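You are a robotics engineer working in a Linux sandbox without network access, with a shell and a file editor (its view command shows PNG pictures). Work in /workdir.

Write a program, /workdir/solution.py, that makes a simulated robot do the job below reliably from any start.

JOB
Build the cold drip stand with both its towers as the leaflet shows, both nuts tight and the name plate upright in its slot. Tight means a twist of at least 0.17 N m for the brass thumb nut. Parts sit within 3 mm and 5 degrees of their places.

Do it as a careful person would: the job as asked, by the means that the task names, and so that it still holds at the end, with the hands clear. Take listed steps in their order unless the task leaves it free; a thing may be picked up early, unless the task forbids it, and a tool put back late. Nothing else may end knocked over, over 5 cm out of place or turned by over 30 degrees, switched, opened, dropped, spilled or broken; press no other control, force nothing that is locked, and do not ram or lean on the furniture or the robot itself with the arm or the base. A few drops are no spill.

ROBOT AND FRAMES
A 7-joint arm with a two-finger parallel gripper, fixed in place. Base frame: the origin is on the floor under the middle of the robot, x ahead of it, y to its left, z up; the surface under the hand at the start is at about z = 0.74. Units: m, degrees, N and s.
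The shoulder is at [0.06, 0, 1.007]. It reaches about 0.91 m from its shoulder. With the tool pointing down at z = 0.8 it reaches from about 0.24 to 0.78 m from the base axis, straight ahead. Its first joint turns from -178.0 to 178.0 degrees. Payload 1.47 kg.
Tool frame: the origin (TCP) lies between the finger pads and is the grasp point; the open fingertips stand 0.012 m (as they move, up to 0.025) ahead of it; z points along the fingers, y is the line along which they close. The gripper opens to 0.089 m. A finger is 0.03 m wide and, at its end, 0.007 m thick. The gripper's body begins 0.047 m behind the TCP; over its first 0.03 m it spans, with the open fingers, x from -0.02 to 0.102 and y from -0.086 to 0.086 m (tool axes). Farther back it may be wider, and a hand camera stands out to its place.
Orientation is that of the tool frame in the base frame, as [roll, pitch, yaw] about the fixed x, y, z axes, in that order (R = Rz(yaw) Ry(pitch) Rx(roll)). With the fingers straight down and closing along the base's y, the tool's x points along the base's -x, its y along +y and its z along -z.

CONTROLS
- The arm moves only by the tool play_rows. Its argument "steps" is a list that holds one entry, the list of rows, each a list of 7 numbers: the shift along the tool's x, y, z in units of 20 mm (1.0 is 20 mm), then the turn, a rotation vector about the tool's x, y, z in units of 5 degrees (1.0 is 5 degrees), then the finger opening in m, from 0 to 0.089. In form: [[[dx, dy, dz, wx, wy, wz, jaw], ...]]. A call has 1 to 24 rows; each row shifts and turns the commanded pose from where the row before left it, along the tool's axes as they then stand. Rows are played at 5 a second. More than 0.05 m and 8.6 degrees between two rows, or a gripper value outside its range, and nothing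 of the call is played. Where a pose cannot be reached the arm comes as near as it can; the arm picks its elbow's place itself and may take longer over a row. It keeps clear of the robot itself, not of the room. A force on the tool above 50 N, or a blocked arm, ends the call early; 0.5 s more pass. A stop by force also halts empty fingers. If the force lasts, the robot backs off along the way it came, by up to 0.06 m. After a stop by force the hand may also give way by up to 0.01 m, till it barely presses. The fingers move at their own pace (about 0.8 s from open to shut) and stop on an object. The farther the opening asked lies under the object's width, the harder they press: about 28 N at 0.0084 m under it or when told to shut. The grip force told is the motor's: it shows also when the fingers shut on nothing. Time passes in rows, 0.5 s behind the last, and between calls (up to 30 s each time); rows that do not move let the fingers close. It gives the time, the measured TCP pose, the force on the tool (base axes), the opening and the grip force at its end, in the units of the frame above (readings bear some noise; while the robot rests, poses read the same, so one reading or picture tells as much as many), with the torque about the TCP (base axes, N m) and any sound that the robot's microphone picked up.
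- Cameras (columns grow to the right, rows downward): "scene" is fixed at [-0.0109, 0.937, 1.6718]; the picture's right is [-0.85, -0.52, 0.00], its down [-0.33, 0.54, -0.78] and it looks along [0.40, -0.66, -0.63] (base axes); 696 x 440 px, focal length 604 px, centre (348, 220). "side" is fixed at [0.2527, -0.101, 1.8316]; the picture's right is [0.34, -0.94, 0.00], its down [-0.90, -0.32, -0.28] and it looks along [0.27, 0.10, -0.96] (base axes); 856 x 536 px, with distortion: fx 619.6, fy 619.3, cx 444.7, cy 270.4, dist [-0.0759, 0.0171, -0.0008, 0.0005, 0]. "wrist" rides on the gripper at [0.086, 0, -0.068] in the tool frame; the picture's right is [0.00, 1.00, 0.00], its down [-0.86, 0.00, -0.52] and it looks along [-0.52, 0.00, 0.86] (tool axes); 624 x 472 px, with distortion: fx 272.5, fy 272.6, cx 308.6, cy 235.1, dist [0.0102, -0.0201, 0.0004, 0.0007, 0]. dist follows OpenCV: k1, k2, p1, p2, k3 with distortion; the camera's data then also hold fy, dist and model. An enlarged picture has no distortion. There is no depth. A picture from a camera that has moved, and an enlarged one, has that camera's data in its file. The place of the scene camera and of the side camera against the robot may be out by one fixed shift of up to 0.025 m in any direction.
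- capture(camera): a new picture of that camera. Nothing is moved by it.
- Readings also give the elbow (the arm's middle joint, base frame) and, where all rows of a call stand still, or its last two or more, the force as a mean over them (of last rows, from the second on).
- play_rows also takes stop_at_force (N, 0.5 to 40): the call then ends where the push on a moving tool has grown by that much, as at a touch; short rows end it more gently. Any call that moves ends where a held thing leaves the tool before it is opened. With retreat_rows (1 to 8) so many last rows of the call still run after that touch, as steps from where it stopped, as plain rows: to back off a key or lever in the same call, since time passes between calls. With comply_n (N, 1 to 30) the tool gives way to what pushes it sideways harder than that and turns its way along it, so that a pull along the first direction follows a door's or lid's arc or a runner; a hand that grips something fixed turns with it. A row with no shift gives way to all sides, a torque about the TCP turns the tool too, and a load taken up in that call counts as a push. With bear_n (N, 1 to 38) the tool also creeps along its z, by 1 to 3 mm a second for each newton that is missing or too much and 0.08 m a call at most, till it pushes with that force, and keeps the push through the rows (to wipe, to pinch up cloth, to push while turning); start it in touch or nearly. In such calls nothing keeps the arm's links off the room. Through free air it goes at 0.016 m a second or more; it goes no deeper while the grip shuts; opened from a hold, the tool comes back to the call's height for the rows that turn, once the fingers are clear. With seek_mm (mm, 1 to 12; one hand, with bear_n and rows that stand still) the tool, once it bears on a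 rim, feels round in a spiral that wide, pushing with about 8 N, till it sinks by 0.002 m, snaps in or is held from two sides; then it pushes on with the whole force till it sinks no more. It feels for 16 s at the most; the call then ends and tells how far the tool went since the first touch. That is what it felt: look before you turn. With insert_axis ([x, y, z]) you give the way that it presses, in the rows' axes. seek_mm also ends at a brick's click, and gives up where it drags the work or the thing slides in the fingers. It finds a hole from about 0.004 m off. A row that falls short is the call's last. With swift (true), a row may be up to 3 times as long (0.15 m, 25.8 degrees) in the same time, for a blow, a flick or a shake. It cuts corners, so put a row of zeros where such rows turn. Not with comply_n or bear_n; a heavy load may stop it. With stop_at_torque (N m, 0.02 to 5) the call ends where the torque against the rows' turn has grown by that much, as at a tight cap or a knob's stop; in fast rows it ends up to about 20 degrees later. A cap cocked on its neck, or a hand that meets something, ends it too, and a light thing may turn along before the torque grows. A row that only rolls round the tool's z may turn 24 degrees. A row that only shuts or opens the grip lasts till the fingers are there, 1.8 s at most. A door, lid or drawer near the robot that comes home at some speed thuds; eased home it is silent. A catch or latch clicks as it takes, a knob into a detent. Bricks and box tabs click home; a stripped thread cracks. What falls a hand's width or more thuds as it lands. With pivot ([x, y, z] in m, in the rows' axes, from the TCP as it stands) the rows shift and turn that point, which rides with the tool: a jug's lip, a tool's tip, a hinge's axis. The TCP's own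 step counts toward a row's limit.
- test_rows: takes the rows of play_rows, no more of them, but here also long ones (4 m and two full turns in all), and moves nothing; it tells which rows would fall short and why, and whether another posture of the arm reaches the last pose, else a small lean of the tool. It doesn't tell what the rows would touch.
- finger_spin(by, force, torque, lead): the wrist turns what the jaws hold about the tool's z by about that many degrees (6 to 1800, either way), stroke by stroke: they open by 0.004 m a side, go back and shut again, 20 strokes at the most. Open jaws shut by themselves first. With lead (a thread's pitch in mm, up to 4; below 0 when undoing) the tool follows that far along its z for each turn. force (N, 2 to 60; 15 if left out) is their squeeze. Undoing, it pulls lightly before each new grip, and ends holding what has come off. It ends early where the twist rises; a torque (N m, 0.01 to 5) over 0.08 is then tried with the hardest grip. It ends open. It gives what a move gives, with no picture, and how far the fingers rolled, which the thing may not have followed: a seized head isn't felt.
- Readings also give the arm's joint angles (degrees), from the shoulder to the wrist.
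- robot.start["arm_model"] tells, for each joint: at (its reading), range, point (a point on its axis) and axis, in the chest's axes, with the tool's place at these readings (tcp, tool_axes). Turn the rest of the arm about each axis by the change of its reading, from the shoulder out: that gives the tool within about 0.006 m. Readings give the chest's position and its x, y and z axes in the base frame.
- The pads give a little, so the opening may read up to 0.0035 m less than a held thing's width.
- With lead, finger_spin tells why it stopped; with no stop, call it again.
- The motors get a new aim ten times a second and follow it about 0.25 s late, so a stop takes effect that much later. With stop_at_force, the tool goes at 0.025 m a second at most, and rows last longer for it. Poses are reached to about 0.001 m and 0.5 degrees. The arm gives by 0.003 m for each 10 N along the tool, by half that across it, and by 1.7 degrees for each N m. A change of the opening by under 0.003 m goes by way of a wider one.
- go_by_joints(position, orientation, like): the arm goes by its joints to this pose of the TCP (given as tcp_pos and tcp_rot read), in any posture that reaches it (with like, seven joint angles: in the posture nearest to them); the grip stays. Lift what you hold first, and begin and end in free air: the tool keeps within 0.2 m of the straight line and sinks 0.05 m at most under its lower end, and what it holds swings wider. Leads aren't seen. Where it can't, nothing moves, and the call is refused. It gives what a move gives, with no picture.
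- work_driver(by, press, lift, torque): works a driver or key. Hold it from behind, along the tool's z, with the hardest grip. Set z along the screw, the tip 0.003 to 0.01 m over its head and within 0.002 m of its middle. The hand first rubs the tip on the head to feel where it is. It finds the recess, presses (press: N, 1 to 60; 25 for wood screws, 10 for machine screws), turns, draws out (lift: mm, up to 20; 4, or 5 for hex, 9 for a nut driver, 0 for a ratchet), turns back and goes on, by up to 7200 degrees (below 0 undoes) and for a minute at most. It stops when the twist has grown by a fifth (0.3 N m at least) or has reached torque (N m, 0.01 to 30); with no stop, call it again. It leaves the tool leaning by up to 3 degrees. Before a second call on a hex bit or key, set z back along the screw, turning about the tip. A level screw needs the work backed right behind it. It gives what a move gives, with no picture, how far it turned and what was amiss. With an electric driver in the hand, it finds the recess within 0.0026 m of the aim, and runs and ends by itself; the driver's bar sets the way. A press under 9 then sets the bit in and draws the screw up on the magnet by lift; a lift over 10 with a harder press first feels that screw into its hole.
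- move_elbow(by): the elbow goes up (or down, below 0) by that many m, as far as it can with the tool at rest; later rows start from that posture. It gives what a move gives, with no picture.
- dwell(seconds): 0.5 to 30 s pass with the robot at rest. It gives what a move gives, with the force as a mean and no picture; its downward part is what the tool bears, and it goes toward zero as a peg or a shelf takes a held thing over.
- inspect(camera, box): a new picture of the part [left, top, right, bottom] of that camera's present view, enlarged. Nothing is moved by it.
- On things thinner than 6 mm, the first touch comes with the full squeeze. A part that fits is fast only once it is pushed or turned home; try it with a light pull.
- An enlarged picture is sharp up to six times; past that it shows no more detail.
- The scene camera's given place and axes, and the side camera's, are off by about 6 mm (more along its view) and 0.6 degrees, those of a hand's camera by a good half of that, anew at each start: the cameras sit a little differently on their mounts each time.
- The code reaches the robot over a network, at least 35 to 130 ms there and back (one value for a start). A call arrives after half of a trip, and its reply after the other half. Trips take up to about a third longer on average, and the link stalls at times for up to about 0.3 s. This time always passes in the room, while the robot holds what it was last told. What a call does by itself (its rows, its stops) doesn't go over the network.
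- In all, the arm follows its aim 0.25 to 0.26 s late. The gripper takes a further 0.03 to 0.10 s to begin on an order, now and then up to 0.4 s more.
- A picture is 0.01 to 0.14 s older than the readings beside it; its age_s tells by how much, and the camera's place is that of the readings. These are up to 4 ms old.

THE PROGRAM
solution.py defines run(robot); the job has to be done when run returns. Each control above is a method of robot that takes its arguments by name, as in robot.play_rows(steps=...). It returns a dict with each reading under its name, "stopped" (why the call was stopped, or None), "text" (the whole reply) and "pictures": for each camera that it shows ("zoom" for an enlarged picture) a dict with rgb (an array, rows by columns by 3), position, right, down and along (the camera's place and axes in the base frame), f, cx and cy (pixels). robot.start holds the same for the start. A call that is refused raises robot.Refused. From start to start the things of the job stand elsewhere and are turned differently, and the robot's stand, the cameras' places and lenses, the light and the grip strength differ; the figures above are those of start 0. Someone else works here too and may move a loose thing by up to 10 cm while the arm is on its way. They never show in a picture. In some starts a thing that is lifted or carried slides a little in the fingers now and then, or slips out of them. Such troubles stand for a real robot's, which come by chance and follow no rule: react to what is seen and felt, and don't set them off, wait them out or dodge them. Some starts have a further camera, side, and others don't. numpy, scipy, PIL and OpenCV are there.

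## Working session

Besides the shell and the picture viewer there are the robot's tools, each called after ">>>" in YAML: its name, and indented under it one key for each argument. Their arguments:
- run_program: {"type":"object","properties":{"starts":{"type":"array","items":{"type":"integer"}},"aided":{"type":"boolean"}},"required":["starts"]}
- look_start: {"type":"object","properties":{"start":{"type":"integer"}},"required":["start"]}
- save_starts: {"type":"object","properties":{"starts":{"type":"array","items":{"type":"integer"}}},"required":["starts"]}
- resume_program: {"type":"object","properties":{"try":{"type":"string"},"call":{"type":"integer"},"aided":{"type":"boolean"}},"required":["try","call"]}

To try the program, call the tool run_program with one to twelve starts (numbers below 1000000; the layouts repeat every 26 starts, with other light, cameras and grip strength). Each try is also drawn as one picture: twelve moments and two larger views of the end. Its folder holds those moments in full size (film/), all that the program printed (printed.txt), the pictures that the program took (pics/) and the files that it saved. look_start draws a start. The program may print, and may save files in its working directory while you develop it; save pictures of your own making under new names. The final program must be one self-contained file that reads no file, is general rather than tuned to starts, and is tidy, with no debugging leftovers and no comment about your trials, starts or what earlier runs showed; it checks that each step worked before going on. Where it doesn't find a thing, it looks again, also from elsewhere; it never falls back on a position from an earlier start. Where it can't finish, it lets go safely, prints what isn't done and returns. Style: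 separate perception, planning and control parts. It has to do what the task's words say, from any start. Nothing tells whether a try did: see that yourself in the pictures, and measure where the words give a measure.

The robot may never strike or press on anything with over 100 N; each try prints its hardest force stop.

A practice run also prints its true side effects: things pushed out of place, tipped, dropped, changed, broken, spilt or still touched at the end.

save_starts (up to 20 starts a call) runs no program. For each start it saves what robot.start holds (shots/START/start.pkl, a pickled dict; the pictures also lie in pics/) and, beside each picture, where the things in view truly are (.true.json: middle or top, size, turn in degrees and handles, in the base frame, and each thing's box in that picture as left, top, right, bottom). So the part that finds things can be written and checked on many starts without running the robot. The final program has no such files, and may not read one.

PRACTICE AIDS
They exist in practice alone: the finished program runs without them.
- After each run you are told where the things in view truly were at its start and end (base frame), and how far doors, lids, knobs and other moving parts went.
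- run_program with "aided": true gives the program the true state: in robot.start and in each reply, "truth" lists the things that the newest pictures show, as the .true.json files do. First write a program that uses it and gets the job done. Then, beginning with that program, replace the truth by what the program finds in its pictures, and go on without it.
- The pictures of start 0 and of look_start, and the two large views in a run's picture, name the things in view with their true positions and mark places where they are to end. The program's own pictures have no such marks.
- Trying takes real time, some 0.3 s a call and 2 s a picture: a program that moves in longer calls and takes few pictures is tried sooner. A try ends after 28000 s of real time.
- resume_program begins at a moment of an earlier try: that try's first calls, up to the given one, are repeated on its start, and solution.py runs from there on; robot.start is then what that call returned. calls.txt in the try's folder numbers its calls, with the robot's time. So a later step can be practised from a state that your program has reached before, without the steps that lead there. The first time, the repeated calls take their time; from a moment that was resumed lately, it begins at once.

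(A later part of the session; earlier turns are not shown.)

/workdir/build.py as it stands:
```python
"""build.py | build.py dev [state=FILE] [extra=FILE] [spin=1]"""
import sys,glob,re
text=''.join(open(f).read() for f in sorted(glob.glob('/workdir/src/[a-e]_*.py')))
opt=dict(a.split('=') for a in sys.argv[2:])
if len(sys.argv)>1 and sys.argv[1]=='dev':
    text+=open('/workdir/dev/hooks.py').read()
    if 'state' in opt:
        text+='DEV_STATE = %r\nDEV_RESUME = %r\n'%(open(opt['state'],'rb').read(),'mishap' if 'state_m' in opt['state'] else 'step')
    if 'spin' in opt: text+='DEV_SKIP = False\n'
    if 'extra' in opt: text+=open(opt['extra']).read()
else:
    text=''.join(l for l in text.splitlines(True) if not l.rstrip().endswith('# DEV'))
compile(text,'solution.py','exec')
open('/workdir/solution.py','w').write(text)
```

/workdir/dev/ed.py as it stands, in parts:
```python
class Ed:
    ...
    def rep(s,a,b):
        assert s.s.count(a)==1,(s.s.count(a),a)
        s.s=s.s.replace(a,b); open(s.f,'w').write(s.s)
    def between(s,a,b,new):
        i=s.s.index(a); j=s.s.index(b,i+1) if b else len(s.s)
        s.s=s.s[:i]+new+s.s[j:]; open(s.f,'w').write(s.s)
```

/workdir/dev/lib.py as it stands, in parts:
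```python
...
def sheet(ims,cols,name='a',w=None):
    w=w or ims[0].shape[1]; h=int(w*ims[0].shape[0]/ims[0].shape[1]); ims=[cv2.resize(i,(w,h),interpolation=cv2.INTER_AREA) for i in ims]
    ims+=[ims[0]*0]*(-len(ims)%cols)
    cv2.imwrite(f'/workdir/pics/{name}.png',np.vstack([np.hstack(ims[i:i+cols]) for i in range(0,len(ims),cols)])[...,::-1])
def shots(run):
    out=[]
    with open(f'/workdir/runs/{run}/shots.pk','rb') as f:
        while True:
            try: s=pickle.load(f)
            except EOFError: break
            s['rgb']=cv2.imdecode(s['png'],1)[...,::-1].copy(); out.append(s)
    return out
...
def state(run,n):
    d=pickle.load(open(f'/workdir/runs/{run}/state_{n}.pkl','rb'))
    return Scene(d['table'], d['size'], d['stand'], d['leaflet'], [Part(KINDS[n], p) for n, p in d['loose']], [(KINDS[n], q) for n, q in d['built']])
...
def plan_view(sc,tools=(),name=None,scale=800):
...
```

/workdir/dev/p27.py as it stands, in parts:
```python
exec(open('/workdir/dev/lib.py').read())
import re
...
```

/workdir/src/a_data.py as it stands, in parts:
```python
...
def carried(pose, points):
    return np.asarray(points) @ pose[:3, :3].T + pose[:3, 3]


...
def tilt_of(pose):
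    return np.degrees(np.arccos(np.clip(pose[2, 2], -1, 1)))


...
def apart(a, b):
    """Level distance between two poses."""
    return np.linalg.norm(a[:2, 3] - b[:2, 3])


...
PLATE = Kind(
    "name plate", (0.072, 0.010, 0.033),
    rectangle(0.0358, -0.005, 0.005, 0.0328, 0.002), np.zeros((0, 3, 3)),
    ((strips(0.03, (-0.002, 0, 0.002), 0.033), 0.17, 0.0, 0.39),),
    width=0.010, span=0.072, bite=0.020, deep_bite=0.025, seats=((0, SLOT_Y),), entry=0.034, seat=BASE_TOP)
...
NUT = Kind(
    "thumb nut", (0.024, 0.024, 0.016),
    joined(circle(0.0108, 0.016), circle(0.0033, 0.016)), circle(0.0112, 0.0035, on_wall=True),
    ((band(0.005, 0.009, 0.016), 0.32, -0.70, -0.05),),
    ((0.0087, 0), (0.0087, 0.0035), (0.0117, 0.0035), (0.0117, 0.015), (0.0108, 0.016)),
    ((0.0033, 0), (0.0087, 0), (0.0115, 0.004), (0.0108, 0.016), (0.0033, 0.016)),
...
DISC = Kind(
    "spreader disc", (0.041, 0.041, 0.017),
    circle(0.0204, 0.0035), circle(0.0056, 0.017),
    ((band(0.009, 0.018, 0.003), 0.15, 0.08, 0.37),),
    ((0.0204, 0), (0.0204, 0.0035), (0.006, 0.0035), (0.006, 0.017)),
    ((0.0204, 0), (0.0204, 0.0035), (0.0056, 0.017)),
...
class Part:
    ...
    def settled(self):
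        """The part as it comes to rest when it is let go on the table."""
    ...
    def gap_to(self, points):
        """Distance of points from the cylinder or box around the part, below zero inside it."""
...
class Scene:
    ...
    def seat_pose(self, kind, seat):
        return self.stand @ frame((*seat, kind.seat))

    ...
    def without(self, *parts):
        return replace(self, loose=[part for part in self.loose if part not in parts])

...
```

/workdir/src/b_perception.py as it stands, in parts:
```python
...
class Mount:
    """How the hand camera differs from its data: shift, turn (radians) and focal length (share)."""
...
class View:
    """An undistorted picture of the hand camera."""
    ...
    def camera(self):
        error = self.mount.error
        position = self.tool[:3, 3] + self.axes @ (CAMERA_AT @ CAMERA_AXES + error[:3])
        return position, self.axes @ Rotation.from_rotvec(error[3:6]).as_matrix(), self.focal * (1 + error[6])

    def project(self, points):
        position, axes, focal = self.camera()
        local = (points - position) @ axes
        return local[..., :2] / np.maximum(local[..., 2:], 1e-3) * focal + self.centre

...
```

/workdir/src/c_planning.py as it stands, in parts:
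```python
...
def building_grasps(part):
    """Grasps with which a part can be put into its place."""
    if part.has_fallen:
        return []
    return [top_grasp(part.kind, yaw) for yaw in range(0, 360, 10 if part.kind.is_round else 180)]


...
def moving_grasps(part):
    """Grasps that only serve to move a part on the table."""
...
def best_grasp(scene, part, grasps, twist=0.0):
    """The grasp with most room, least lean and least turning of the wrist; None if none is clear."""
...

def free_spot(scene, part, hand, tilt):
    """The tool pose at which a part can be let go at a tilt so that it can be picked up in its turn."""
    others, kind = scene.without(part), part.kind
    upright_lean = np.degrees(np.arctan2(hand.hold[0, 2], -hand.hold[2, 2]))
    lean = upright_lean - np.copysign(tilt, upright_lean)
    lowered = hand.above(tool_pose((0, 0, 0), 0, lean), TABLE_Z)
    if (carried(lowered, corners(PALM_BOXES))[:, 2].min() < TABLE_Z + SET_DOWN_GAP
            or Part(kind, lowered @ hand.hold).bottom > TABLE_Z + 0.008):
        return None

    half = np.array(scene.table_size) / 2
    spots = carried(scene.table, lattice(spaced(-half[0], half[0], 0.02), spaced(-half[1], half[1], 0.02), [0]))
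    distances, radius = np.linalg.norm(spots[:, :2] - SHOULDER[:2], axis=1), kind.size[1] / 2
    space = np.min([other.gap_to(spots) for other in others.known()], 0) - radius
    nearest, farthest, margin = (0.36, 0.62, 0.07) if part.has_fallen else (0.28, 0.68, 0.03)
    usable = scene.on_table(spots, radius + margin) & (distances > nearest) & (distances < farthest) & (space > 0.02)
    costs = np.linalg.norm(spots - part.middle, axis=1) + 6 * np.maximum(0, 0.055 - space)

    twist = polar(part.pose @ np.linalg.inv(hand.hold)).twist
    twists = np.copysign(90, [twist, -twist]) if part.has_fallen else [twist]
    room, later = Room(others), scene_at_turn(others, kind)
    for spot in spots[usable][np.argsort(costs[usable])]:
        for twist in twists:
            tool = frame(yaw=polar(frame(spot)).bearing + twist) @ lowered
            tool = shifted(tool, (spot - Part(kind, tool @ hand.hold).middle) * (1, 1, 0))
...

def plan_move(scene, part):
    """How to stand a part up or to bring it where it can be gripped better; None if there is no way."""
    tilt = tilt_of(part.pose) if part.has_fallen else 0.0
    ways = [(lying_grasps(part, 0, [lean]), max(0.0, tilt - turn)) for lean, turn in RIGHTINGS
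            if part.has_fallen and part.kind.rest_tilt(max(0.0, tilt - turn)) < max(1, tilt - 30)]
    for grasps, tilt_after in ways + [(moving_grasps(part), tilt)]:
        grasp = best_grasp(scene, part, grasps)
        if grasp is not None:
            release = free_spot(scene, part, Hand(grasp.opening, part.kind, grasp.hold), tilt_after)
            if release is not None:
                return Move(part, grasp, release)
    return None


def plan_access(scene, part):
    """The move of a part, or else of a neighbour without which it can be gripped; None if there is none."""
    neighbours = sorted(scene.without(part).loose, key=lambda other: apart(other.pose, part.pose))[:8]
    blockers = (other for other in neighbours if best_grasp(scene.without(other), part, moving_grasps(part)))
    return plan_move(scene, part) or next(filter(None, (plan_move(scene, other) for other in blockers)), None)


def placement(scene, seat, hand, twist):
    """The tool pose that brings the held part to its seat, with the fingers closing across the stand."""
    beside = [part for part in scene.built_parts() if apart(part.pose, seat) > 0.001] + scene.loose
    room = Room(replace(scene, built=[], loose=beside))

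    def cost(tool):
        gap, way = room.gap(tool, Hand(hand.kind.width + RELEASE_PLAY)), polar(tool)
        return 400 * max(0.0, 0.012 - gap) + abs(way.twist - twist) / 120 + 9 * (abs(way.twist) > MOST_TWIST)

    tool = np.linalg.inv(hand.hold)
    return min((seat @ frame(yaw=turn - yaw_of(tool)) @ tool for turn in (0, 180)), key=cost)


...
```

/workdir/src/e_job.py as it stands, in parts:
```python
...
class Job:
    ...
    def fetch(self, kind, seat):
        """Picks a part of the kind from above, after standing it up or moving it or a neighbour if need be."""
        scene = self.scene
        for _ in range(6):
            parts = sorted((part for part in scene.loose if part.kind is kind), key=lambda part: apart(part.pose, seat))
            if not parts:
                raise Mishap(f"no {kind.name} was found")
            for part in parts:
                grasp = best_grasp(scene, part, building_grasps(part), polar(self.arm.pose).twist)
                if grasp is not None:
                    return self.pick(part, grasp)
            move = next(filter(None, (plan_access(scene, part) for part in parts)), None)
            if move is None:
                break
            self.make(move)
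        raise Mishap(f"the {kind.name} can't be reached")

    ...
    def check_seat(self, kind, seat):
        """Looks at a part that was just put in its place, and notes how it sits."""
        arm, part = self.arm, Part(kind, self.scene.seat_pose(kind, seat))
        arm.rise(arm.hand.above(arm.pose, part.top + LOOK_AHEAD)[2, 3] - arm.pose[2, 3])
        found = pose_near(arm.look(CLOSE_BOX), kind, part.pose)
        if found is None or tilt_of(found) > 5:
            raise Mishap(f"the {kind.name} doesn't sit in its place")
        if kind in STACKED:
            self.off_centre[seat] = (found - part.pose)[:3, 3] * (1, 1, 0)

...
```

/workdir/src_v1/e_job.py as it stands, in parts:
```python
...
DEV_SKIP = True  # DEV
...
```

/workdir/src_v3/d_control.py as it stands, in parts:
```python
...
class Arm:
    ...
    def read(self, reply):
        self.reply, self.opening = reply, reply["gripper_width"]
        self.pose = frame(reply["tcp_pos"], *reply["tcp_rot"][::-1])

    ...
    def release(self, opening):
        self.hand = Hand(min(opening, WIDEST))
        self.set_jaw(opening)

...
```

```bash
cd /workdir; ls runs/023_start41; cat > dev/q1.py <<'E'
exec(open('/workdir/dev/lib.py').read())
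sc=state('023_start41','m5')
for p in sc.loose: print(p.kind.name,(p.middle*1000).round(),round(tilt_of(p.pose)))
d=[p for p in sc.loose if p.kind is DISC and p.has_fallen][0]
print('alone move', best_grasp(replace(sc,loose=[d]),d,moving_grasps(d)) is not None)
print('alone plan', plan_move(replace(sc,loose=[d]),d))
print('with', best_grasp(sc,d,moving_grasps(d)) is not None)
for o in sorted(sc.without(d).loose,key=lambda o:apart(o.pose,d.pose))[:8]:
    print(o.kind.name, round(apart(o.pose,d.pose)*1000), best_grasp(sc.without(o),d,moving_grasps(d)) is not None, plan_move(sc,o) is not None)
plan_view(sc,name='a')
E
time python3 dev/q1.py
```

```text
calls.txt
film
film.png
pics
printed.txt
shots.pk
solution.py
state_0.pkl
state_1.pkl
state_10.pkl
state_11.pkl
state_12.pkl
state_13.pkl
state_13r.pkl
state_13rr.pkl
state_13rrr.pkl
state_1r.pkl
state_2.pkl
state_3.pkl
state_4.pkl
state_5.pkl
state_5r.pkl
state_6.pkl
state_7.pkl
state_8.pkl
state_8r.pkl
state_9.pkl
state_m1.pkl
state_m2.pkl
state_m3.pkl
state_m4.pkl
state_m5.pkl
state_m6.pkl
state_m7.pkl
state_mlaid.pkl
state_up.pkl
tank lid [151. 394. 752.] 0
drip valve [574. -94. 754.] 0
drip valve [123. 514. 754.] 0
water tank [498. 493. 769.] 0
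water tank [726.  20. 769.] 0
tank lid [631.  63. 752.] 0
spreader disc [674.  45. 750.] 138
alone move True
alone plan Move(part=Part(kind=Kind(name='spreader disc', size=(0.041, 0.041, 0.017), top=array([[[ 0.02,  0.  ,  0.  ],
        [ 0.  ,  1.  ,  0.  ],
        [ 0.  ,  0.  ,  1.  ]],

       [[ 0.02,  0.  ,  0.  ],
        [-0.13,  0.99,  0.  ],
        [ 0.  ,  0.  ,  1.  ]],

       [[ 0.02,  0.01,  0.  ],
        [-0.26,  0.97,  0.  ],
        [ 0.  ,  0.  ,  1.  ]],

       [[ 0.02,  0.01,  0.  ],
        [-0.38,  0.92,  0.  ],
        [ 0.  ,  0.  ,  1.  ]],

       [[ 0.02,  0.01,  0.  ],
        [-0.5 ,  0.87,  0.  ],
        [ 0.  ,  0.  ,  1.  ]],

       [[ 0.02,  0.01,  0.  ],
        [-0.61,  0.79,  0.  ],
        [ 0.  ,  0.  ,  1.  ]],

       [[ 0.01,  0.01,  0.  ],
        [-0.71,  0.71,  0.  ],
        [ 0.  ,  0.  ,  1.  ]],

       [[ 0.01,  0.02,  0.  ],
        [-0.79,  0.61,  0.  ],
        [ 0.  ,  0.  ,  1.  ]],

       [[ 0.01,  0.02,  0.  ],
        [-0.87,  0.5 ,  0.  ],
        [ 0.  ,  0.  ,  1.  ]],

       [[ 0.01,  0.02,  0.  ],
        [-0.92,  0.38,  0.  ],
        [ 0.  ,  0.  ,  1.  ]],

       [[ 0.01,  0.02,  0.  ],
        [-0.97,  0.26,  0.  ],
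        [ 0.  ,  0.  ,  1.  ]],

       [[ 0.  ,  0.02,  0.  ],
        [-0.99,  0.13,  0.  ],
        [ 0.  ,  0.  ,  1.  ]],

       [[ 0.  ,  0.02,  0.  ],
        [-1.  ,  0.  ,  0.  ],
        [ 0.  ,  0.  ,  1.  ]],

       [[-0.  ,  0.02,  0.  ],
        [-0.99, -0.13,  0.  ],
        [ 0.  ,  0.  ,  1.  ]],

       [[-0.01,  0.02,  0.  ],
        [-0.97, -0.26,  0.  ],
        [ 0.  ,  0.  ,  1.  ]],

       [[-0.01,  0.02,  0.  ],
        [-0.92, -0.38,  0.  ],
        [ 0.  ,  0.  ,  1.  ]],

       [[-0.01,  0.02,  0.  ],
        [-0.87, -0.5 ,  0.  ],
        [ 0.  ,  0.  ,  1.  ]],

       [[-0.01,  0.02,  0.  ],
        [-0.79, -0.61,  0.  ],
        [ 0.  ,  0.  ,  1.  ]],

       [[-0.01,  0.01,  0.  ],
        [-0.71, -0.71,  0.  ],
        [ 0.  ,  0.  ,  1.  ]],

       [[-0.02,  0.01,  0.  ],
        [-0.61, -0.79,  0.  ],
        [ 0.  ,  0.  ,  1.  ]],

       [[-0.02,  0.01,  0.  ],
        [-0.5 , -0.87,  0.  ],
        [ 0.  ,  0.  ,  1.  ]],

       [[-0.02,  0.01,  0.  ],
        [-0.38, -0.92,  0.  ],
        [ 0.  ,  0.  ,  1.  ]],

       [[-0.02,  0.01,  0.  ],
        [-0.26, -0.97,  0.  ],
        [ 0.  ,  0.  ,  1.  ]],

       [[-0.02,  0.  ,  0.  ],
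        [-0.13, -0.99,  0.  ],
        [ 0.  ,  0.  ,  1.  ]],

       [[-0.02,  0.  ,  0.  ],
        [-0.  , -1.  ,  0.  ],
        [ 0.  ,  0.  ,  1.  ]],

       [[-0.02, -0.  ,  0.  ],
        [ 0.13, -0.99,  0.  ],
        [ 0.  ,  0.  ,  1.  ]],

       [[-0.02, -0.01,  0.  ],
        [ 0.26, -0.97,  0.  ],
        [ 0.  ,  0.  ,  1.  ]],

       [[-0.02, -0.01,  0.  ],
        [ 0.38, -0.92,  0.  ],
        [ 0.  ,  0.  ,  1.  ]],

       [[-0.02, -0.01,  0.  ],
        [ 0.5 , -0.87,  0.  ],
        [ 0.  ,  0.  ,  1.  ]],

       [[-0.02, -0.01,  0.  ],
        [ 0.61, -0.79,  0.  ],
        [ 0.  ,  0.  ,  1.  ]],

       [[-0.01, -0.01,  0.  ],
        [ 0.71, -0.71,  0.  ],
        [ 0.  ,  0.  ,  1.  ]],

       [[-0.01, -0.02,  0.  ],
        [ 0.79, -0.61,  0.  ],
        [ 0.  ,  0.  ,  1.  ]],

       [[-0.01, -0.02,  0.  ],
        [ 0.87, -0.5 ,  0.  ],
        [ 0.  ,  0.  ,  1.  ]],

       [[-0.01, -0.02,  0.  ],
        [ 0.92, -0.38,  0.  ],
        [ 0.  ,  0.  ,  1.  ]],

       [[-0.01, -0.02,  0.  ],
        [ 0.97, -0.26,  0.  ],
        [ 0.  ,  0.  ,  1.  ]],

       [[-0.  , -0.02,  0.  ],
        [ 0.99, -0.13,  0.  ],
        [ 0.  ,  0.  ,  1.  ]],

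       [[-0.  , -0.02,  0.  ],
        [ 1.  , -0.  ,  0.  ],
        [ 0.  ,  0.  ,  1.  ]],

       [[ 0.  , -0.02,  0.  ],
        [ 0.99,  0.13, -0.  ],
        [ 0.  ,  0.  ,  1.  ]],

       [[ 0.01, -0.02,  0.  ],
        [ 0.97,  0.26, -0.  ],
        [ 0.  ,  0.  ,  1.  ]],

       [[ 0.01, -0.02,  0.  ],
        [ 0.92,  0.38, -0.  ],
        [ 0.  ,  0.  ,  1.  ]],

       [[ 0.01, -0.02,  0.  ],
        [ 0.87,  0.5 , -0.  ],
        [ 0.  ,  0.  ,  1.  ]],

       [[ 0.01, -0.02,  0.  ],
        [ 0.79,  0.61, -0.  ],
        [ 0.  ,  0.  ,  1.  ]],

       [[ 0.01, -0.01,  0.  ],
        [ 0.71,  0.71, -0.  ],
        [ 0.  ,  0.  ,  1.  ]],

       [[ 0.02, -0.01,  0.  ],
        [ 0.61,  0.79, -0.  ],
        [ 0.  ,  0.  ,  1.  ]],

       [[ 0.02, -0.01,  0.  ],
        [ 0.5 ,  0.87, -0.  ],
        [ 0.  ,  0.  ,  1.  ]],

       [[ 0.02, -0.01,  0.  ],
        [ 0.38,  0.92, -0.  ],
        [ 0.  ,  0.  ,  1.  ]],

       [[ 0.02, -0.01,  0.  ],
        [ 0.26,  0.97, -0.  ],
        [ 0.  ,  0.  ,  1.  ]],

       [[ 0.02, -0.  ,  0.  ],
        [ 0.13,  0.99, -0.  ],
        [ 0.  ,  0.  ,  1.  ]]]), more=array([[[ 0.01,  0.  ,  0.02],
        [ 0.  ,  1.  ,  0.  ],
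        [ 0.  ,  0.  ,  1.  ]],

       [[ 0.01,  0.  ,  0.02],
        [-0.38,  0.92,  0.  ],
        [ 0.  ,  0.  ,  1.  ]],

       [[ 0.  ,  0.  ,  0.02],
        [-0.71,  0.71,  0.  ],
        [ 0.  ,  0.  ,  1.  ]],

       [[ 0.  ,  0.01,  0.02],
        [-0.92,  0.38,  0.  ],
        [ 0.  ,  0.  ,  1.  ]],

       [[ 0.  ,  0.01,  0.02],
        [-1.  ,  0.  ,  0.  ],
        [ 0.  ,  0.  ,  1.  ]],

       [[-0.  ,  0.01,  0.02],
        [-0.92, -0.38,  0.  ],
        [ 0.  ,  0.  ,  1.  ]],

       [[-0.  ,  0.  ,  0.02],
        [-0.71, -0.71,  0.  ],
        [ 0.  ,  0.  ,  1.  ]],

       [[-0.01,  0.  ,  0.02],
        [-0.38, -0.92,  0.  ],
        [ 0.  ,  0.  ,  1.  ]],

       [[-0.01,  0.  ,  0.02],
        [-0.  , -1.  ,  0.  ],
        [ 0.  ,  0.  ,  1.  ]],

       [[-0.01, -0.  ,  0.02],
        [ 0.38, -0.92,  0.  ],
        [ 0.  ,  0.  ,  1.  ]],

       [[-0.  , -0.  ,  0.02],
        [ 0.71, -0.71,  0.  ],
        [ 0.  ,  0.  ,  1.  ]],

       [[-0.  , -0.01,  0.02],
        [ 0.92, -0.38,  0.  ],
        [ 0.  ,  0.  ,  1.  ]],

       [[-0.  , -0.01,  0.02],
        [ 1.  , -0.  ,  0.  ],
        [ 0.  ,  0.  ,  1.  ]],

       [[ 0.  , -0.01,  0.02],
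        [ 0.92,  0.38, -0.  ],
        [ 0.  ,  0.  ,  1.  ]],

       [[ 0.  , -0.  ,  0.02],
        [ 0.71,  0.71, -0.  ],
        [ 0.  ,  0.  ,  1.  ]],

       [[ 0.01, -0.  ,  0.02],
        [ 0.38,  0.92, -0.  ],
        [ 0.  ,  0.  ,  1.  ]]]), colours=((array([[ 0.01,  0.  ,  0.  ],
       [ 0.01,  0.  ,  0.  ],
       [ 0.01,  0.01,  0.  ],
       [ 0.  ,  0.01,  0.  ],
       [ 0.  ,  0.01,  0.  ],
       [-0.  ,  0.01,  0.  ],
       [-0.01,  0.01,  0.  ],
       [-0.01,  0.  ,  0.  ],
       [-0.01,  0.  ,  0.  ],
       [-0.01, -0.  ,  0.  ],
       [-0.01, -0.01,  0.  ],
       [-0.  , -0.01,  0.  ],
       [-0.  , -0.01,  0.  ],
       [ 0.  , -0.01,  0.  ],
       [ 0.01, -0.01,  0.  ],
       [ 0.01, -0.  ,  0.  ],
       [ 0.01,  0.  ,  0.  ],
       [ 0.01,  0.01,  0.  ],
       [ 0.01,  0.01,  0.  ],
       [ 0.01,  0.01,  0.  ],
       [ 0.  ,  0.01,  0.  ],
       [-0.01,  0.01,  0.  ],
       [-0.01,  0.01,  0.  ],
       [-0.01,  0.01,  0.  ],
       [-0.01,  0.  ,  0.  ],
       [-0.01, -0.01,  0.  ],
       [-0.01, -0.01,  0.  ],
       [-0.01, -0.01,  0.  ],
       [-0.  , -0.01,  0.  ],
       [ 0.01, -0.01,  0.  ],
       [ 0.01, -0.01,  0.  ],
       [ 0.01, -0.01,  0.  ],
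       [ 0.02,  0.  ,  0.  ],
       [ 0.02,  0.01,  0.  ],
       [ 0.01,  0.01,  0.  ],
       [ 0.01,  0.02,  0.  ],
       [ 0.  ,  0.02,  0.  ],
       [-0.01,  0.02,  0.  ],
       [-0.01,  0.01,  0.  ],
       [-0.02,  0.01,  0.  ],
       [-0.02,  0.  ,  0.  ],
       [-0.02, -0.01,  0.  ],
       [-0.01, -0.01,  0.  ],
       [-0.01, -0.02,  0.  ],
       [-0.  , -0.02,  0.  ],
       [ 0.01, -0.02,  0.  ],
       [ 0.01, -0.01,  0.  ],
       [ 0.02, -0.01,  0.  ]]), 0.15, 0.08, 0.37),), profile=((0.0204, 0), (0.0204, 0.0035), (0.006, 0.0035), (0.006, 0.017)), rims=((0.0204, 0), (0.0204, 0.0035), (0.0056, 0.017)), least_score=0.55, width=0.013, span=0, bite=0.01, deep_bite=0.012, seats=((-0.043, 0), (0.043, 0)), entry=0.188, seat=0.168, let_go=0.0145), pose=array([[ 0.37,  0.87, -0.33,  0.68],
       [ 0.64, -0.49, -0.58,  0.05],
       [-0.67,  0.01, -0.74,  0.76],
       [ 0.  ,  0.  ,  0.  ,  1.  ]])), grasp=Grasp(hold=array([[-0.34,  0.  ,  0.94,  0.  ],
       [-0.01, -1.  , -0.  ,  0.  ],
       [ 0.94, -0.01,  0.34,  0.02],
       [ 0.  ,  0.  ,  0.  ,  1.  ]]), width=np.float64(0.0408)), release=array([[-0.05,  1.  , -0.06,  0.67],
       [ 0.61,  0.08,  0.79,  0.02],
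       [ 0.79,  0.  , -0.62,  0.77],
       [ 0.  ,  0.  ,  0.  ,  1.  ]]))
with False
tank lid 47 False True
water tank 58 False True
drip valve 177 False True
water tank 478 False True
tank lid 628 False True
drip valve 722 False True
real	0m6.007s
user	0m5.293s
sys	0m0.164s
```

```bash
cd /workdir; grep -n "seat " runs/023_start*/printed.txt | awk '{print}' | grep -i nut; cat dev/x9.py
```

```text
runs/023_start12/printed.txt:452:LAID over seat thumb nut
runs/023_start12/printed.txt:531:    seat thumb nut [ 3.9 -0.5] free [ 2.8 -0.5  1.6] tilt 0.2 scores 0.86 0.87
runs/023_start12/printed.txt:572:    seat thumb nut [ 4.1 -0.6] free [ 2.8 -0.7  1.9] tilt 0.7 scores 0.88 0.91
runs/023_start16/printed.txt:475:LAID over seat thumb nut
runs/023_start16/printed.txt:558:    seat thumb nut [4.2 2. ] free [2.9 1.9 1.8] tilt 0.2 scores 0.88 0.93
runs/023_start16/printed.txt:597:    seat thumb nut [4.4 1.1] free [2.9 1.1 2.1] tilt 0.4 scores 0.88 0.92
runs/023_start20/printed.txt:458:LAID over seat thumb nut
runs/023_start20/printed.txt:551:    seat thumb nut [4.5 1.9] free [3.  1.9 2.1] tilt 0.4 scores 0.83 0.89
runs/023_start20/printed.txt:590:    seat thumb nut [-3.9  1.2] free [-2.5  1.1  2.1] tilt 0.3 scores 0.79 0.88
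runs/023_start23/printed.txt:438:LAID over seat thumb nut
runs/023_start23/printed.txt:513:    seat thumb nut [3.9 2. ] free [2.8 1.9 1.8] tilt 0.8 scores 0.78 0.82
runs/023_start23/printed.txt:551:    seat thumb nut [-3.8  0.9] free [-2.6  0.9  1.8] tilt 0.9 scores 0.86 0.92
runs/023_start24/printed.txt:576:    seat thumb nut [-3.6 -0.5] free [-2.2 -0.4  2.3] tilt 0.6 scores 0.88 0.93
runs/023_start24/printed.txt:608:    seat thumb nut [-3.5 -0.1] free [-2.  -0.   2.4] tilt 0.6 scores 0.81 0.91
runs/023_start41/printed.txt:630:    seat thumb nut [3.9 1.8] free [2.4 1.7 2.4] tilt 0.6 scores 0.80 0.88
runs/023_start41/printed.txt:662:    seat thumb nut [-3.7  0.9] free [-2.2  1.   2.7] tilt 0.7 scores 0.78 0.91

def put(job, part, gs, lean, drop=0.001):
    scene, arm, kind = job.scene, job.arm, part.kind
    g = best_grasp(scene, part, gs)
    if not g: return None
    others = scene.without(part); room = Room(others); hand = Hand(g.opening, kind, g.hold)
    half = np.array(scene.table_size) / 2
    spots = carried(scene.table, lattice(spaced(-half[0], half[0], 0.02), spaced(-half[1], half[1], 0.02), [0]))
    d = np.linalg.norm(spots[:, :2] - SHOULDER[:2], axis=1)
    spots = spots[scene.on_table(spots, .10) & (d > .36) & (d < .62)]
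    space = np.min([o.gap_to(spots) for o in others.known()], 0)
    spots = spots[space > .05]
    for spot in spots[np.argsort(np.linalg.norm(spots - part.middle, axis=1))]:
        for twist in (70, -110, 110, -70):
            tool = tool_pose(spot, polar(frame(spot)).bearing + twist, lean)
            tool = hand.above(shifted(tool, spot - Part(kind, tool @ hand.hold).middle), TABLE_Z + drop)
            if room.shaft_gap(raised(tool, .008), hand, .09, .008) >= .008:
                job.pick(part, g); job.set_down(tool)
                print('LAID', kind.name, scene.loose[-1].middle * 1000, 'tilt %.0f' % tilt_of(scene.loose[-1].pose))
                return scene.loose[-1]
def lay(job, kind):
    for part in sorted([p for p in job.scene.loose if p.kind is kind], key=lambda p: abs(polar(p.pose).distance - .45)):
        if kind is DISC: r = put(job, part, [top_grasp(kind, y, -28, None, .009) for y in range(0, 360, 15)], 84, .012)
        else: r = put(job, part, [top_grasp(kind, y, -28, None, kind.deep_bite) for y in range(0, 360, 15)], 62)
        if r: return
    print('no grasp', kind.name)
def topple(job):
    scene, arm = job.scene, job.arm
    plate = next(p for p in scene.loose if p.kind is PLATE); room = Room(scene.without(plate)); best = []
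    for side in (1, -1):
        for yaw in (0, 180):
            a, b = (Hand(0).above(plate.pose @ tool_pose((0, side * y, 0), yaw), TABLE_Z + .025) for y in (-.028, .012))
            if abs(polar(a).twist) < 150 and in_reach(raised(a, .08)):
                fall = Part(PLATE, plate.pose @ frame((0, side * .03, 0)))
                best.append((min([room.gap(t, Hand(0)) for t in (a, b)] + [fall.gap_to(room.points).min() - .012]), a, b))
    gap, a, b = max(best, key=lambda x: x[0], default=(0, 0, 0))
    if gap < .005: return print('no grasp plate', gap)
    arm.jaw = arm.hand.opening = 0.0
    job.go_to(raised(a, .03)); arm.feel_toward(a, 5); arm.feel_toward(b, 8); arm.rise(.05); print('LAID plate')
    plate.pose = plate.pose @ frame(roll=90)
_sink = Job.sink
DROPS = []
def _sink2(job, seat):
    kind = job.arm.hand.kind
    if kind in job.drops and kind not in DROPS:
        DROPS.append(kind); print('LAID over seat', kind.name)
        job.arm.release(job.arm.opening + RELEASE_PLAY); raise Mishap('let go on purpose')
    return _sink(job, seat)
Job.sink = _sink2
_inst = Job.install
def _inst2(job, kind, seat):
    if kind is TANK: raise SystemExit
    _inst(job, kind, seat)
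Job.install = _inst2
def run(robot):
    job = Job(robot); job.take_stock(); dev_save(job, 'up')
    key = int(job.scene.loose[0].pose[0, 3] * 1e5) % 3
    job.drops = [(PLATE, SHELF, DISC), (COLUMN, NUT, BASKET), (CARAFE, SHELF, GLASS)][key]
    for act in (lambda: topple(job), lambda: lay(job, DISC), lambda: lay(job, NUT)):
        try: act()
        except Mishap as m: print('MISHAP', m); job.empty_hand()
    dev_save(job, 'mlaid'); print('RECOVER')
    job.scene.loose = [p for p in job.scene.loose if not p.has_fallen]
    for stage in (job.build, job.withdraw):
        try: stage()
        except (Mishap, robot.Refused, SystemExit) as reason: print(f"Stopped: {reason}.")
    print('left', [k.name for k, _ in job.scene.left_to_do()]); print('=' * 1100)
```

```bash
cd /workdir; cat dev/st.py; python3 dev/st.py 022; python3 dev/st.py 023; grep -h "  move " runs/022_start*/printed.txt | cut -c1-150 | head -50
```

```text
import sys,re,glob,collections,numpy as np,pickle
np.set_printoptions(suppress=True,precision=2,linewidth=200)
R=collections.defaultdict(list)
for f in sorted(sum([glob.glob(f'/workdir/runs/{p}*/printed.txt') for p in sys.argv[1:]],[])):
    try: st=pickle.load(open(f.replace('printed.txt','state_0.pkl'),'rb'))['stand']
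    except Exception: continue
    prev={}; line=''; tries=0
    for l in open(f):
        if l.startswith('== step'): n=int(l.split()[2]); tries=0; seek=0
        if l.strip().startswith('seek'): seek+=1
        m=re.match(r'\s+short (\S+) \[(.*?)\]',l)
        if m: held=np.array(m[2].split(),float)@st[:2,:2]; tries+=1
        m=re.match(r'\s+seat (.*?) \[(.*?)\]',l)
        if m:
            k=m[1].split()[-1]; v=np.array(m[2].split(),float); p=prev.get(n%2,np.zeros(2)) if n>=10 else np.zeros(2)
            rest=p*(1-(0 if k=='disc' else min(1,.4/(np.linalg.norm(p)+1e-9))))
            R[k].append(np.r_[v,v-p,held,v-rest-held,tries>1,seek>0])
            if k!='disc': prev[n%2]=v
            if k=='lid': line+=' %s'%v
    print(f.split('/')[-2],line,end=' |')
print('\nkind  n  [seat xy, step xy, held-vs-rest xy, seen-vs-held xy, retried, seek] mean / std')
for k,v in R.items(): print('%-7s'%k,len(v),np.mean(v,0),np.std(v,0)[:8])
022_start16  [-0.2  0.6] [0.1 0.9] |022_start19  [0.1 0.9] [0.1 0. ] |022_start20  [0.3 1.2] [0.1 0.7] |022_start21  [-0.6  0.3] [-0.2  1.9] |022_start22  [-1.4  0.8] [-0.5  0.2] |022_start23  [-0.4 -0. ] [-0.5  1.4] |022_start24  [-0.5  1.3] [1.3 0.9] |022_start25  [-0.4  2.5] [0.6 1.5] |022_start35  [-0.7  0.8] [0.5 1.4] |
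kind  n  [seat xy, step xy, held-vs-rest xy, seen-vs-held xy, retried, seek] mean / std
plate   9 [-0.27 -0.02 -0.27 -0.02 -0.35  0.2   0.08 -0.22  0.67  0.67] [0.87 0.17 0.87 0.17 1.08 0.25 0.54 0.18]
carafe  18 [ 0.04  0.19  0.04  0.19 -0.03  0.02  0.07  0.18  0.06  0.  ] [0.3  0.3  0.3  0.3  0.3  0.34 0.25 0.28]
column  18 [ 0.36 -0.33  0.36 -0.33  0.31  0.19  0.05 -0.52  0.    0.  ] [0.28 0.44 0.28 0.44 0.51 0.49 0.46 0.33]
shelf   9 [-0.03  0.19 -0.03  0.19  0.02  0.31 -0.05 -0.12  0.11  0.11] [0.32 0.2  0.32 0.2  0.38 0.19 0.23 0.22]
nut     18 [-0.17  0.1  -0.17  0.1  -0.13 -0.18 -0.04  0.28  0.06  0.06] [0.24 0.46 0.24 0.46 0.37 0.37 0.32 0.24]
glass   18 [-0.18  0.41 -0.18  0.41 -0.12  0.29 -0.06  0.12  0.06  0.06] [0.33 0.51 0.33 0.51 0.36 0.5  0.3  0.25]
basket  18 [-0.04  0.76  0.13  0.35 -0.03  0.58  0.07 -0.05  0.    0.  ] [0.42 0.46 0.35 0.46 0.39 0.4  0.24 0.21]
disc    18 [-0.43  0.53 -0.39 -0.23  0.08 -0.   -0.47 -0.23  0.06  0.  ] [1.26 0.95 1.19 0.96 0.41 0.46 1.24 0.84]
valve   18 [-0.23  0.88 -0.19  0.12 -0.08  0.51 -0.08 -0.08  0.    0.  ] [0.54 0.55 0.52 0.33 0.31 0.44 0.38 0.21]
tank    18 [-0.01  0.94  0.23  0.07  0.06  0.33  0.06  0.02  0.    0.  ] [0.71 0.53 0.53 0.38 0.36 0.38 0.3  0.28]
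lid     18 [-0.13  0.96 -0.12  0.02 -0.1   0.4  -0.01 -0.08  0.    0.  ] [0.58 0.63 0.45 0.44 0.33 0.47 0.23 0.22]
023_start12  |023_start16  |023_start20  |023_start23  |023_start24  |023_start41  |
kind  n  [seat xy, step xy, held-vs-rest xy, seen-vs-held xy, retried, seek] mean / std
plate   6 [-0.08  0.18 -0.08  0.18 -0.03  0.11 -0.05  0.08  0.83  0.83] [0.89 0.3  0.89 0.3  1.51 0.32 0.81 0.24]
carafe  12 [-0.01  0.19 -0.01  0.19  0.06 -0.04 -0.07  0.23  0.08  0.08] [0.42 0.42 0.42 0.42 0.7  0.4  0.35 0.24]
column  12 [ 0.19 -0.22  0.19 -0.22  0.07  0.39  0.13 -0.62  0.    0.  ] [0.53 0.39 0.53 0.39 0.34 0.3  0.54 0.4 ]
shelf   6 [-0.25  0.08 -0.25  0.08 -0.11  0.54 -0.14 -0.45  0.    0.  ] [0.35 0.89 0.35 0.89 0.41 0.75 0.22 0.24]
nut     12 [ 0.87  0.84  0.87  0.84  0.18  0.96  0.69 -0.12  0.17  0.08] [3.86 0.98 3.86 0.98 0.36 0.94 4.17 0.28]
glass   12 [ 0.1   0.25  0.1   0.25 -0.21  0.58  0.31 -0.33  0.08  0.08] [0.37 0.56 0.37 0.56 0.63 0.88 0.91 0.62]
basket  12 [ 0.39  0.03  0.29 -0.22 -0.23  0.47  0.57 -0.54  0.    0.  ] [0.44 0.35 0.6  0.71 0.66 0.3  1.04 0.58]
disc    11 [ 0.63 -0.08  0.29 -0.09  0.05  0.12  0.25 -0.21  0.18  0.  ] [1.42 1.29 1.18 1.14 0.5  0.4  1.51 1.31]
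valve   10 [ 0.25 -0.17 -0.1  -0.21 -0.2   0.35  0.28 -0.48  0.    0.  ] [0.39 0.21 0.52 0.4  0.34 0.4  0.53 0.44]
  move water tank [445. 503. 740.] tilt 0 [ 0.63 52.61  0.   10.   -0.  ] -> [ 0.65 56.56  0.   10.   -0.  ]
  move water tank [789. 135. 740.] tilt 0 [ 0.74 10.51  0.   10.   -0.  ] -> [ 0.68  8.41  0.   10.   -0.  ]
  move filter basket [ 531. -561.  740.] tilt 0 [  0.73 -50.01  30.03  10.    -0.  ] -> [  0.59 -54.93  30.07  10.    -0.  ]
  move water tank [ 622. -521.  740.] tilt 0 [  0.76 -42.87   0.    20.    -0.  ] -> [  0.59 -54.89   0.    20.    -0.  ]
  move brew glass [ 587. -684.  740.] tilt 0 [  0.86 -52.39   0.    44.    -0.  ] -> [  0.64 -69.67   0.    44.    -0.  ]
  move name plate [ 640. -224.  740.] tilt 0 [   0.62  -21.03 -148.99   10.     -0.  ] -> [   0.63  -20.49 -149.05   10.     -0.  ]
  move column [ 314. -678.  740.] tilt 0 [  0.72 -69.45   0.    10.    -0.  ] -> [  0.57 -66.97   0.    10.    -0.  ]
  move filter basket [ 472. -610.  740.] tilt 0 [  0.74 -55.96   0.    10.    -0.  ] -> [  0.68 -70.79   0.    10.    -0.  ]
  move filter basket [ 509. -627.  763.] tilt 83 [  0.8  -53.07  29.5   30.    -0.  ] -> [  0.47 -55.74 -88.2   30.    -0.  ]
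  move filter basket [ 356. -370.  763.] tilt 83 [  0.47 -56.48 -87.28 -28.    -0.  ] -> [  0.47 -55.83  91.89  55.    -0.  ]
  move tank lid [ 493. -678.  740.] tilt 0 [  0.8  -57.46   0.    30.    -0.  ] -> [  0.67 -55.97   0.    30.    -0.  ]
  move tank lid [473. 558. 740.] tilt 0 [ 0.69 53.49 45.    0.   -0.  ] -> [ 0.66 71.04 45.   -0.   -0.  ]
  move carafe [259. 778. 740.] tilt 0 [ 0.8  75.66  0.   30.   -0.  ] -> [ 0.66 95.47  0.   30.   -0.  ]
  move filter basket [801. 229. 740.] tilt 0 [ 0.77 17.15  0.   20.   -0.  ] -> [ 0.68 20.29  0.   20.   -0.  ]
  move tank lid [847.  60. 740.] tilt 0 [ 0.79  4.36  0.   20.   -0.  ] -> [ 0.67  5.88  0.   20.   -0.  ]
  move thumb nut [429. 501. 740.] tilt 0 [ 0.62 53.66 30.   -0.   -0.  ] -> [ 0.63 55.02 30.   -0.   -0.  ]
  move brew glass [380. 704. 740.] tilt 0 [  0.77  65.61 -30.07  20.    -0.  ] -> [  0.67  56.16 -30.14  20.    -0.  ]
  move brew glass [767.  49. 740.] tilt 0 [ 0.71  3.93  0.   10.   -0.  ] -> [ 0.67  3.46  0.   10.   -0.  ]
  move water tank [227. 721. 740.] tilt 0 [ 0.74 76.97  0.   10.   -0.  ] -> [ 0.68 75.82  0.   10.   -0.  ]
  move tank lid [833. 289. 740.] tilt 0 [ 0.82 20.48  0.   30.   -0.  ] -> [ 0.67 17.97  0.   30.   -0.  ]
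  move thumb nut [366. 560. 740.] tilt 0 [ 0.64 61.31 75.    0.   -0.  ] -> [ 0.66 60.44 75.    0.   -0.  ]
  move spreader disc [171. 802. 740.] tilt 0 [ 0.81 82.14  0.   30.   -0.  ] -> [ 0.67 72.84  0.   30.   -0.  ]
  move brew glass [765. -88. 740.] tilt 0 [   0.71   -7.14 -104.94  -10.     -0.  ] -> [   0.67   -6.71 -104.87  -10.     -0.  ]
  move drip valve [611. 668. 740.] tilt 0 [ 0.86 50.47  0.   50.   -0.  ] -> [ 0.67 50.02  0.   50.   -0.  ]
  move tank lid [355. 664. 740.] tilt 0 [ 0.73 66.05  0.   10.   -0.  ] -> [ 0.67 65.92  0.   10.   -0.  ]
  move carafe [ 92. 736. 740.] tilt 0 [ 0.74 87.51  0.   10.   -0.  ] -> [ 0.67 95.04  0.   10.   -0.  ]
  move brew glass [770. 230. 740.] tilt 0 [ 0.75 17.94  0.   10.   -0.  ] -> [ 0.66  8.7   0.   10.   -0.  ]
  move brew glass [765. 231. 740.] tilt 0 [ 0.74 18.12  0.   10.   -0.  ] -> [ 0.66  8.7   0.   10.   -0.  ]
  move carafe [699. 324. 740.] tilt 0 [ 0.72 26.85  0.   10.   -0.  ] -> [ 0.68 25.68  0.   10.   -0.  ]
  move carafe [ 500. -565.  740.] tilt 0 [  0.72 -52.07   0.    10.    -0.  ] -> [  0.67 -56.55   0.    10.    -0.  ]
  move thumb nut [ 602. -489.  740.] tilt 0 [  0.73 -42.13  15.03  10.    -0.  ] -> [  0.66 -49.45  15.06  10.    -0.  ]
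  move brew glass [ 672. -399.  740.] tilt 0 [  0.73 -33.11   0.    10.    -0.  ] -> [  0.67 -30.2    0.    10.    -0.  ]
  move tank lid [ 487. -455.  740.] tilt 0 [  0.62 -46.86 -30.     0.    -0.  ] -> [  0.65 -51.31 -30.    -0.    -0.  ]
  move carafe [ 291. -688.  740.] tilt 0 [  0.72 -71.41   0.    10.    -0.  ] -> [  0.68 -72.14   0.    10.    -0.  ]
  move column [ 762. -260.  740.] tilt 0 [  0.75 -20.31   0.    20.    -0.  ] -> [  0.67 -18.11   0.    20.    -0.  ]
  move drip valve [854.  24. 740.] tilt 0 [ 0.79  1.72  0.   20.   -0.  ] -> [ 0.67  1.13  0.   20.   -0.  ]
  move water tank [ 868. -244.  740.] tilt 0 [  0.84 -16.82  -0.    38.    -0.  ] -> [ 0.67 -8.34 -0.   38.   -0.  ]
  move tank lid [570.  15. 740.] tilt 0 [ 0.51  1.67 60.   -0.   -0.  ] -> [ 0.53 -2.68 60.   -0.   -0.  ]
  move tank lid [427. 303. 740.] tilt 0 [  0.48  39.57 -30.     0.    -0.  ] -> [  0.49  42.18 -30.    -0.    -0.  ]
  move drip valve [282. -25. 740.] tilt 0 [  0.22  -6.49  -0.   -10.    -0.  ] -> [  0.32 -56.78  -0.   -10.    -0.  ]
  move thumb nut [213. -67. 740.] tilt 0 [  0.17 -23.74  -0.   -20.    -0.  ] -> [  0.3  -12.78  -0.   -20.    -0.  ]
  move shelf [384. 247. 740.] tilt 0 [ 0.41 37.4   9.79  0.   -0.  ] -> [ 0.38 35.95  9.79  0.   -0.  ]
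  move shelf [384. 247. 740.] tilt 0 [ 0.41 37.37  9.82  0.   -0.  ] -> [ 0.38 35.95  9.82  0.   -0.  ]
  move shelf [385. 247. 740.] tilt 0 [ 0.41 37.23  9.97  0.   -0.  ] -> [ 0.38 35.95  9.97  0.   -0.  ]
  move shelf [385. 247. 740.] tilt 0 [ 0.41 37.23  9.97  0.   -0.  ] -> [ 0.38 35.95  9.97  0.   -0.  ]
```

```bash
cd /workdir; cat dev/ed.py; cat > dev/e1.py <<'E'
exec(open('/workdir/dev/ed.py').read())
e=Ed('c_planning.py')
e.rep('''def free_spot(scene, part, hand, tilt):
    """The tool pose at which a part can be let go at a tilt so that it can be picked up in its turn."""''',
'''def free_spot(scene, part, hand, tilt, away_from=None):
    """The tool pose at which a part can be let go at a tilt so that it can be picked up in its turn."""''')
e.rep('''    costs = np.linalg.norm(spots - part.middle''','''    if away_from is not None:
        usable &= away_from.gap_to(spots) > 0.15
    costs = np.linalg.norm(spots - part.middle''')
e.rep("def plan_move(scene, part):","def plan_move(scene, part, away_from=None):")
e.rep("grasp.hold), tilt_after)","grasp.hold), tilt_after, away_from)")
e.between("def plan_access(","def placement(",'''def plan_access(scene, part):
    """The move of a part, or else of a neighbour that keeps the hand from it; None if there is none."""
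    neighbours = sorted(scene.without(part).loose, key=lambda other: other.gap_to(part.middle))[:8]
    groups = [[other] for other in neighbours] + [neighbours[:count] for count in range(2, len(neighbours) + 1)]
    blockers = (other for group in groups if best_grasp(scene.without(*group), part, moving_grasps(part))
                for other in group)
    return plan_move(scene, part) or next(filter(None, (plan_move(scene, other, part) for other in blockers)), None)


''')
e=Ed('e_job.py')
e.rep('''        if found is None or tilt_of(found) > 5:''','''        if DEV_SKIP and kind is NUT: return  # DEV
        if found is None or tilt_of(found) > 5 or (kind is not DISC and apart(found, part.pose) > 0.003):''')
e.rep("        for _ in range(6):\n            parts = sorted","        for _ in range(8):\n            parts = sorted")
E
python3 dev/e1.py; sed -n '/^def plan_access/,/^def placement/p' src/c_planning.py
cat > dev/q1.py <<'E'
exec(open('/workdir/dev/lib.py').read())
sc=state('023_start41','m5')
for i in range(6):
    d=[p for p in sc.loose if p.kind is DISC][0]
    if best_grasp(sc,d,building_grasps(d)): print('ok'); break
    t=time.time(); m=plan_access(sc,d)
    new=Part(m.part.kind,m.release@m.grasp.hold).settled()
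    print(m.part.kind.name,(m.part.middle*1000).round(),'->',(new.middle*1000).round(),round(tilt_of(new.pose)),'%.1fs'%(time.time()-t))
    sc.loose.remove(m.part); sc.loose.append(new)
E
python3 dev/q1.py
```

```text
class Ed:
    def __init__(s,f): s.f='/workdir/src/'+f; s.s=open(s.f).read()
    def rep(s,a,b):
        assert s.s.count(a)==1,(s.s.count(a),a)
        s.s=s.s.replace(a,b); open(s.f,'w').write(s.s)
    def between(s,a,b,new):
        i=s.s.index(a); j=s.s.index(b,i+1) if b else len(s.s)
        s.s=s.s[:i]+new+s.s[j:]; open(s.f,'w').write(s.s)
def plan_access(scene, part):
    """The move of a part, or else of a neighbour that keeps the hand from it; None if there is none."""
    neighbours = sorted(scene.without(part).loose, key=lambda other: other.gap_to(part.middle))[:8]
    groups = [[other] for other in neighbours] + [neighbours[:count] for count in range(2, len(neighbours) + 1)]
    blockers = (other for group in groups if best_grasp(scene.without(*group), part, moving_grasps(part))
                for other in group)
    return plan_move(scene, part) or next(filter(None, (plan_move(scene, other, part) for other in blockers)), None)


def placement(scene, seat, hand, twist):
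tank lid [631.  63. 752.] -> [498.  74. 752.] 0 1.6s
water tank [726.  20. 769.] -> [ 722. -122.  769.] 0 0.6s
spreader disc [674.  45. 750.] -> [653.  43. 748.] 0 0.3s
ok
```

```bash
cd /workdir; cat > dev/q2.py <<'E'
exec(open('/workdir/dev/lib.py').read())
ims=[]
for r in sorted(glob.glob('/workdir/runs/023_start*')):
    r=r.split('/')[-1]; S=shots(r); st=state(r,'12' if r!='' else 0)
    # the picture in which the plate's front shows best, among those taken after it was seated
    first=[i for i,s in enumerate(S) if s['tag']=='check_seat'][0]
    best=None
    for s in S[first:]:
        v=View.__new__(View); v.tool=s['tool']; v.mount=Mount(s['mount']); v.axes=np.stack([s['right'],s['down'],s['along']],1); v.focal=s['f']; v.centre=np.array([s['cx'],s['cy']])
        P=st.seat_pose(PLATE,PLATE.seats[0]); e=carried(np.linalg.inv(P),v.camera()[0])
        px=v.project(carried(P,[(-.04,-.005,.005),(.04,-.005,.005),(-.04,-.005,.036),(.04,-.005,.036)]))
        h,w=s['rgb'].shape[:2]
        if (px>0).all() and (px<(w,h)).all() and e[1]<0:
            q=-e[1]/np.linalg.norm(e)**2*s['f']
            if best is None or q>best[0]: best=(q,s,px)
    q,s,px=best
    H=cv2.getPerspectiveTransform(px.astype(np.float32),np.float32([(0,155),(400,155),(0,0),(400,0)]))
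    ims.append(cv2.warpPerspective(s['rgb'],H,(400,155)))
sheet(ims,3)
E
python3 dev/q2.py
```

```text
(no output)
```

View /workdir/pics/a.png

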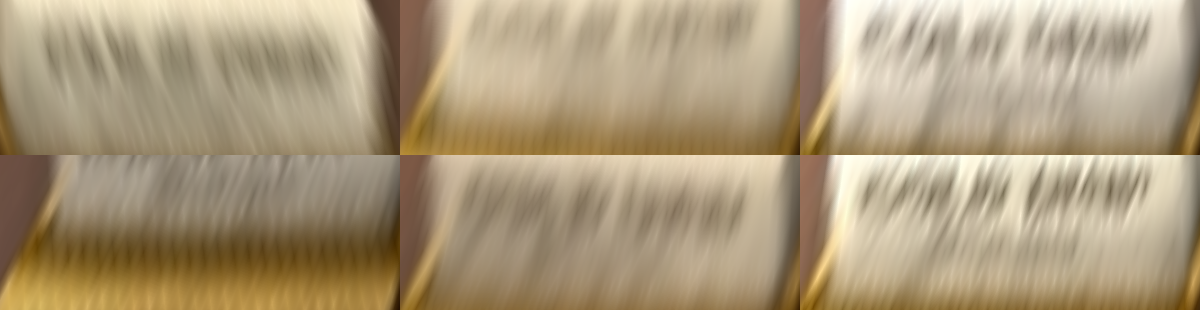

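```bash
cd /workdir
cp -r src src_v4; python3 build.py; grep -n -i "dev\b\|dev_\|print(" solution.py; python3 -m pyflakes solution.py 2>&1 | head; wc solution.py; awk 'length>125' solution.py | wc -l
```

```text
1817:                print(f"Looking again: {mishap}.")
1830:            print(f"Stopped: {reason}.")
1832:    print("Not done: " + ", ".join(kind.name for kind, _ in left) if left else "The stand is built.")
python3.13: No module named pyflakes
 1832 10079 85588 solution.py
0
```

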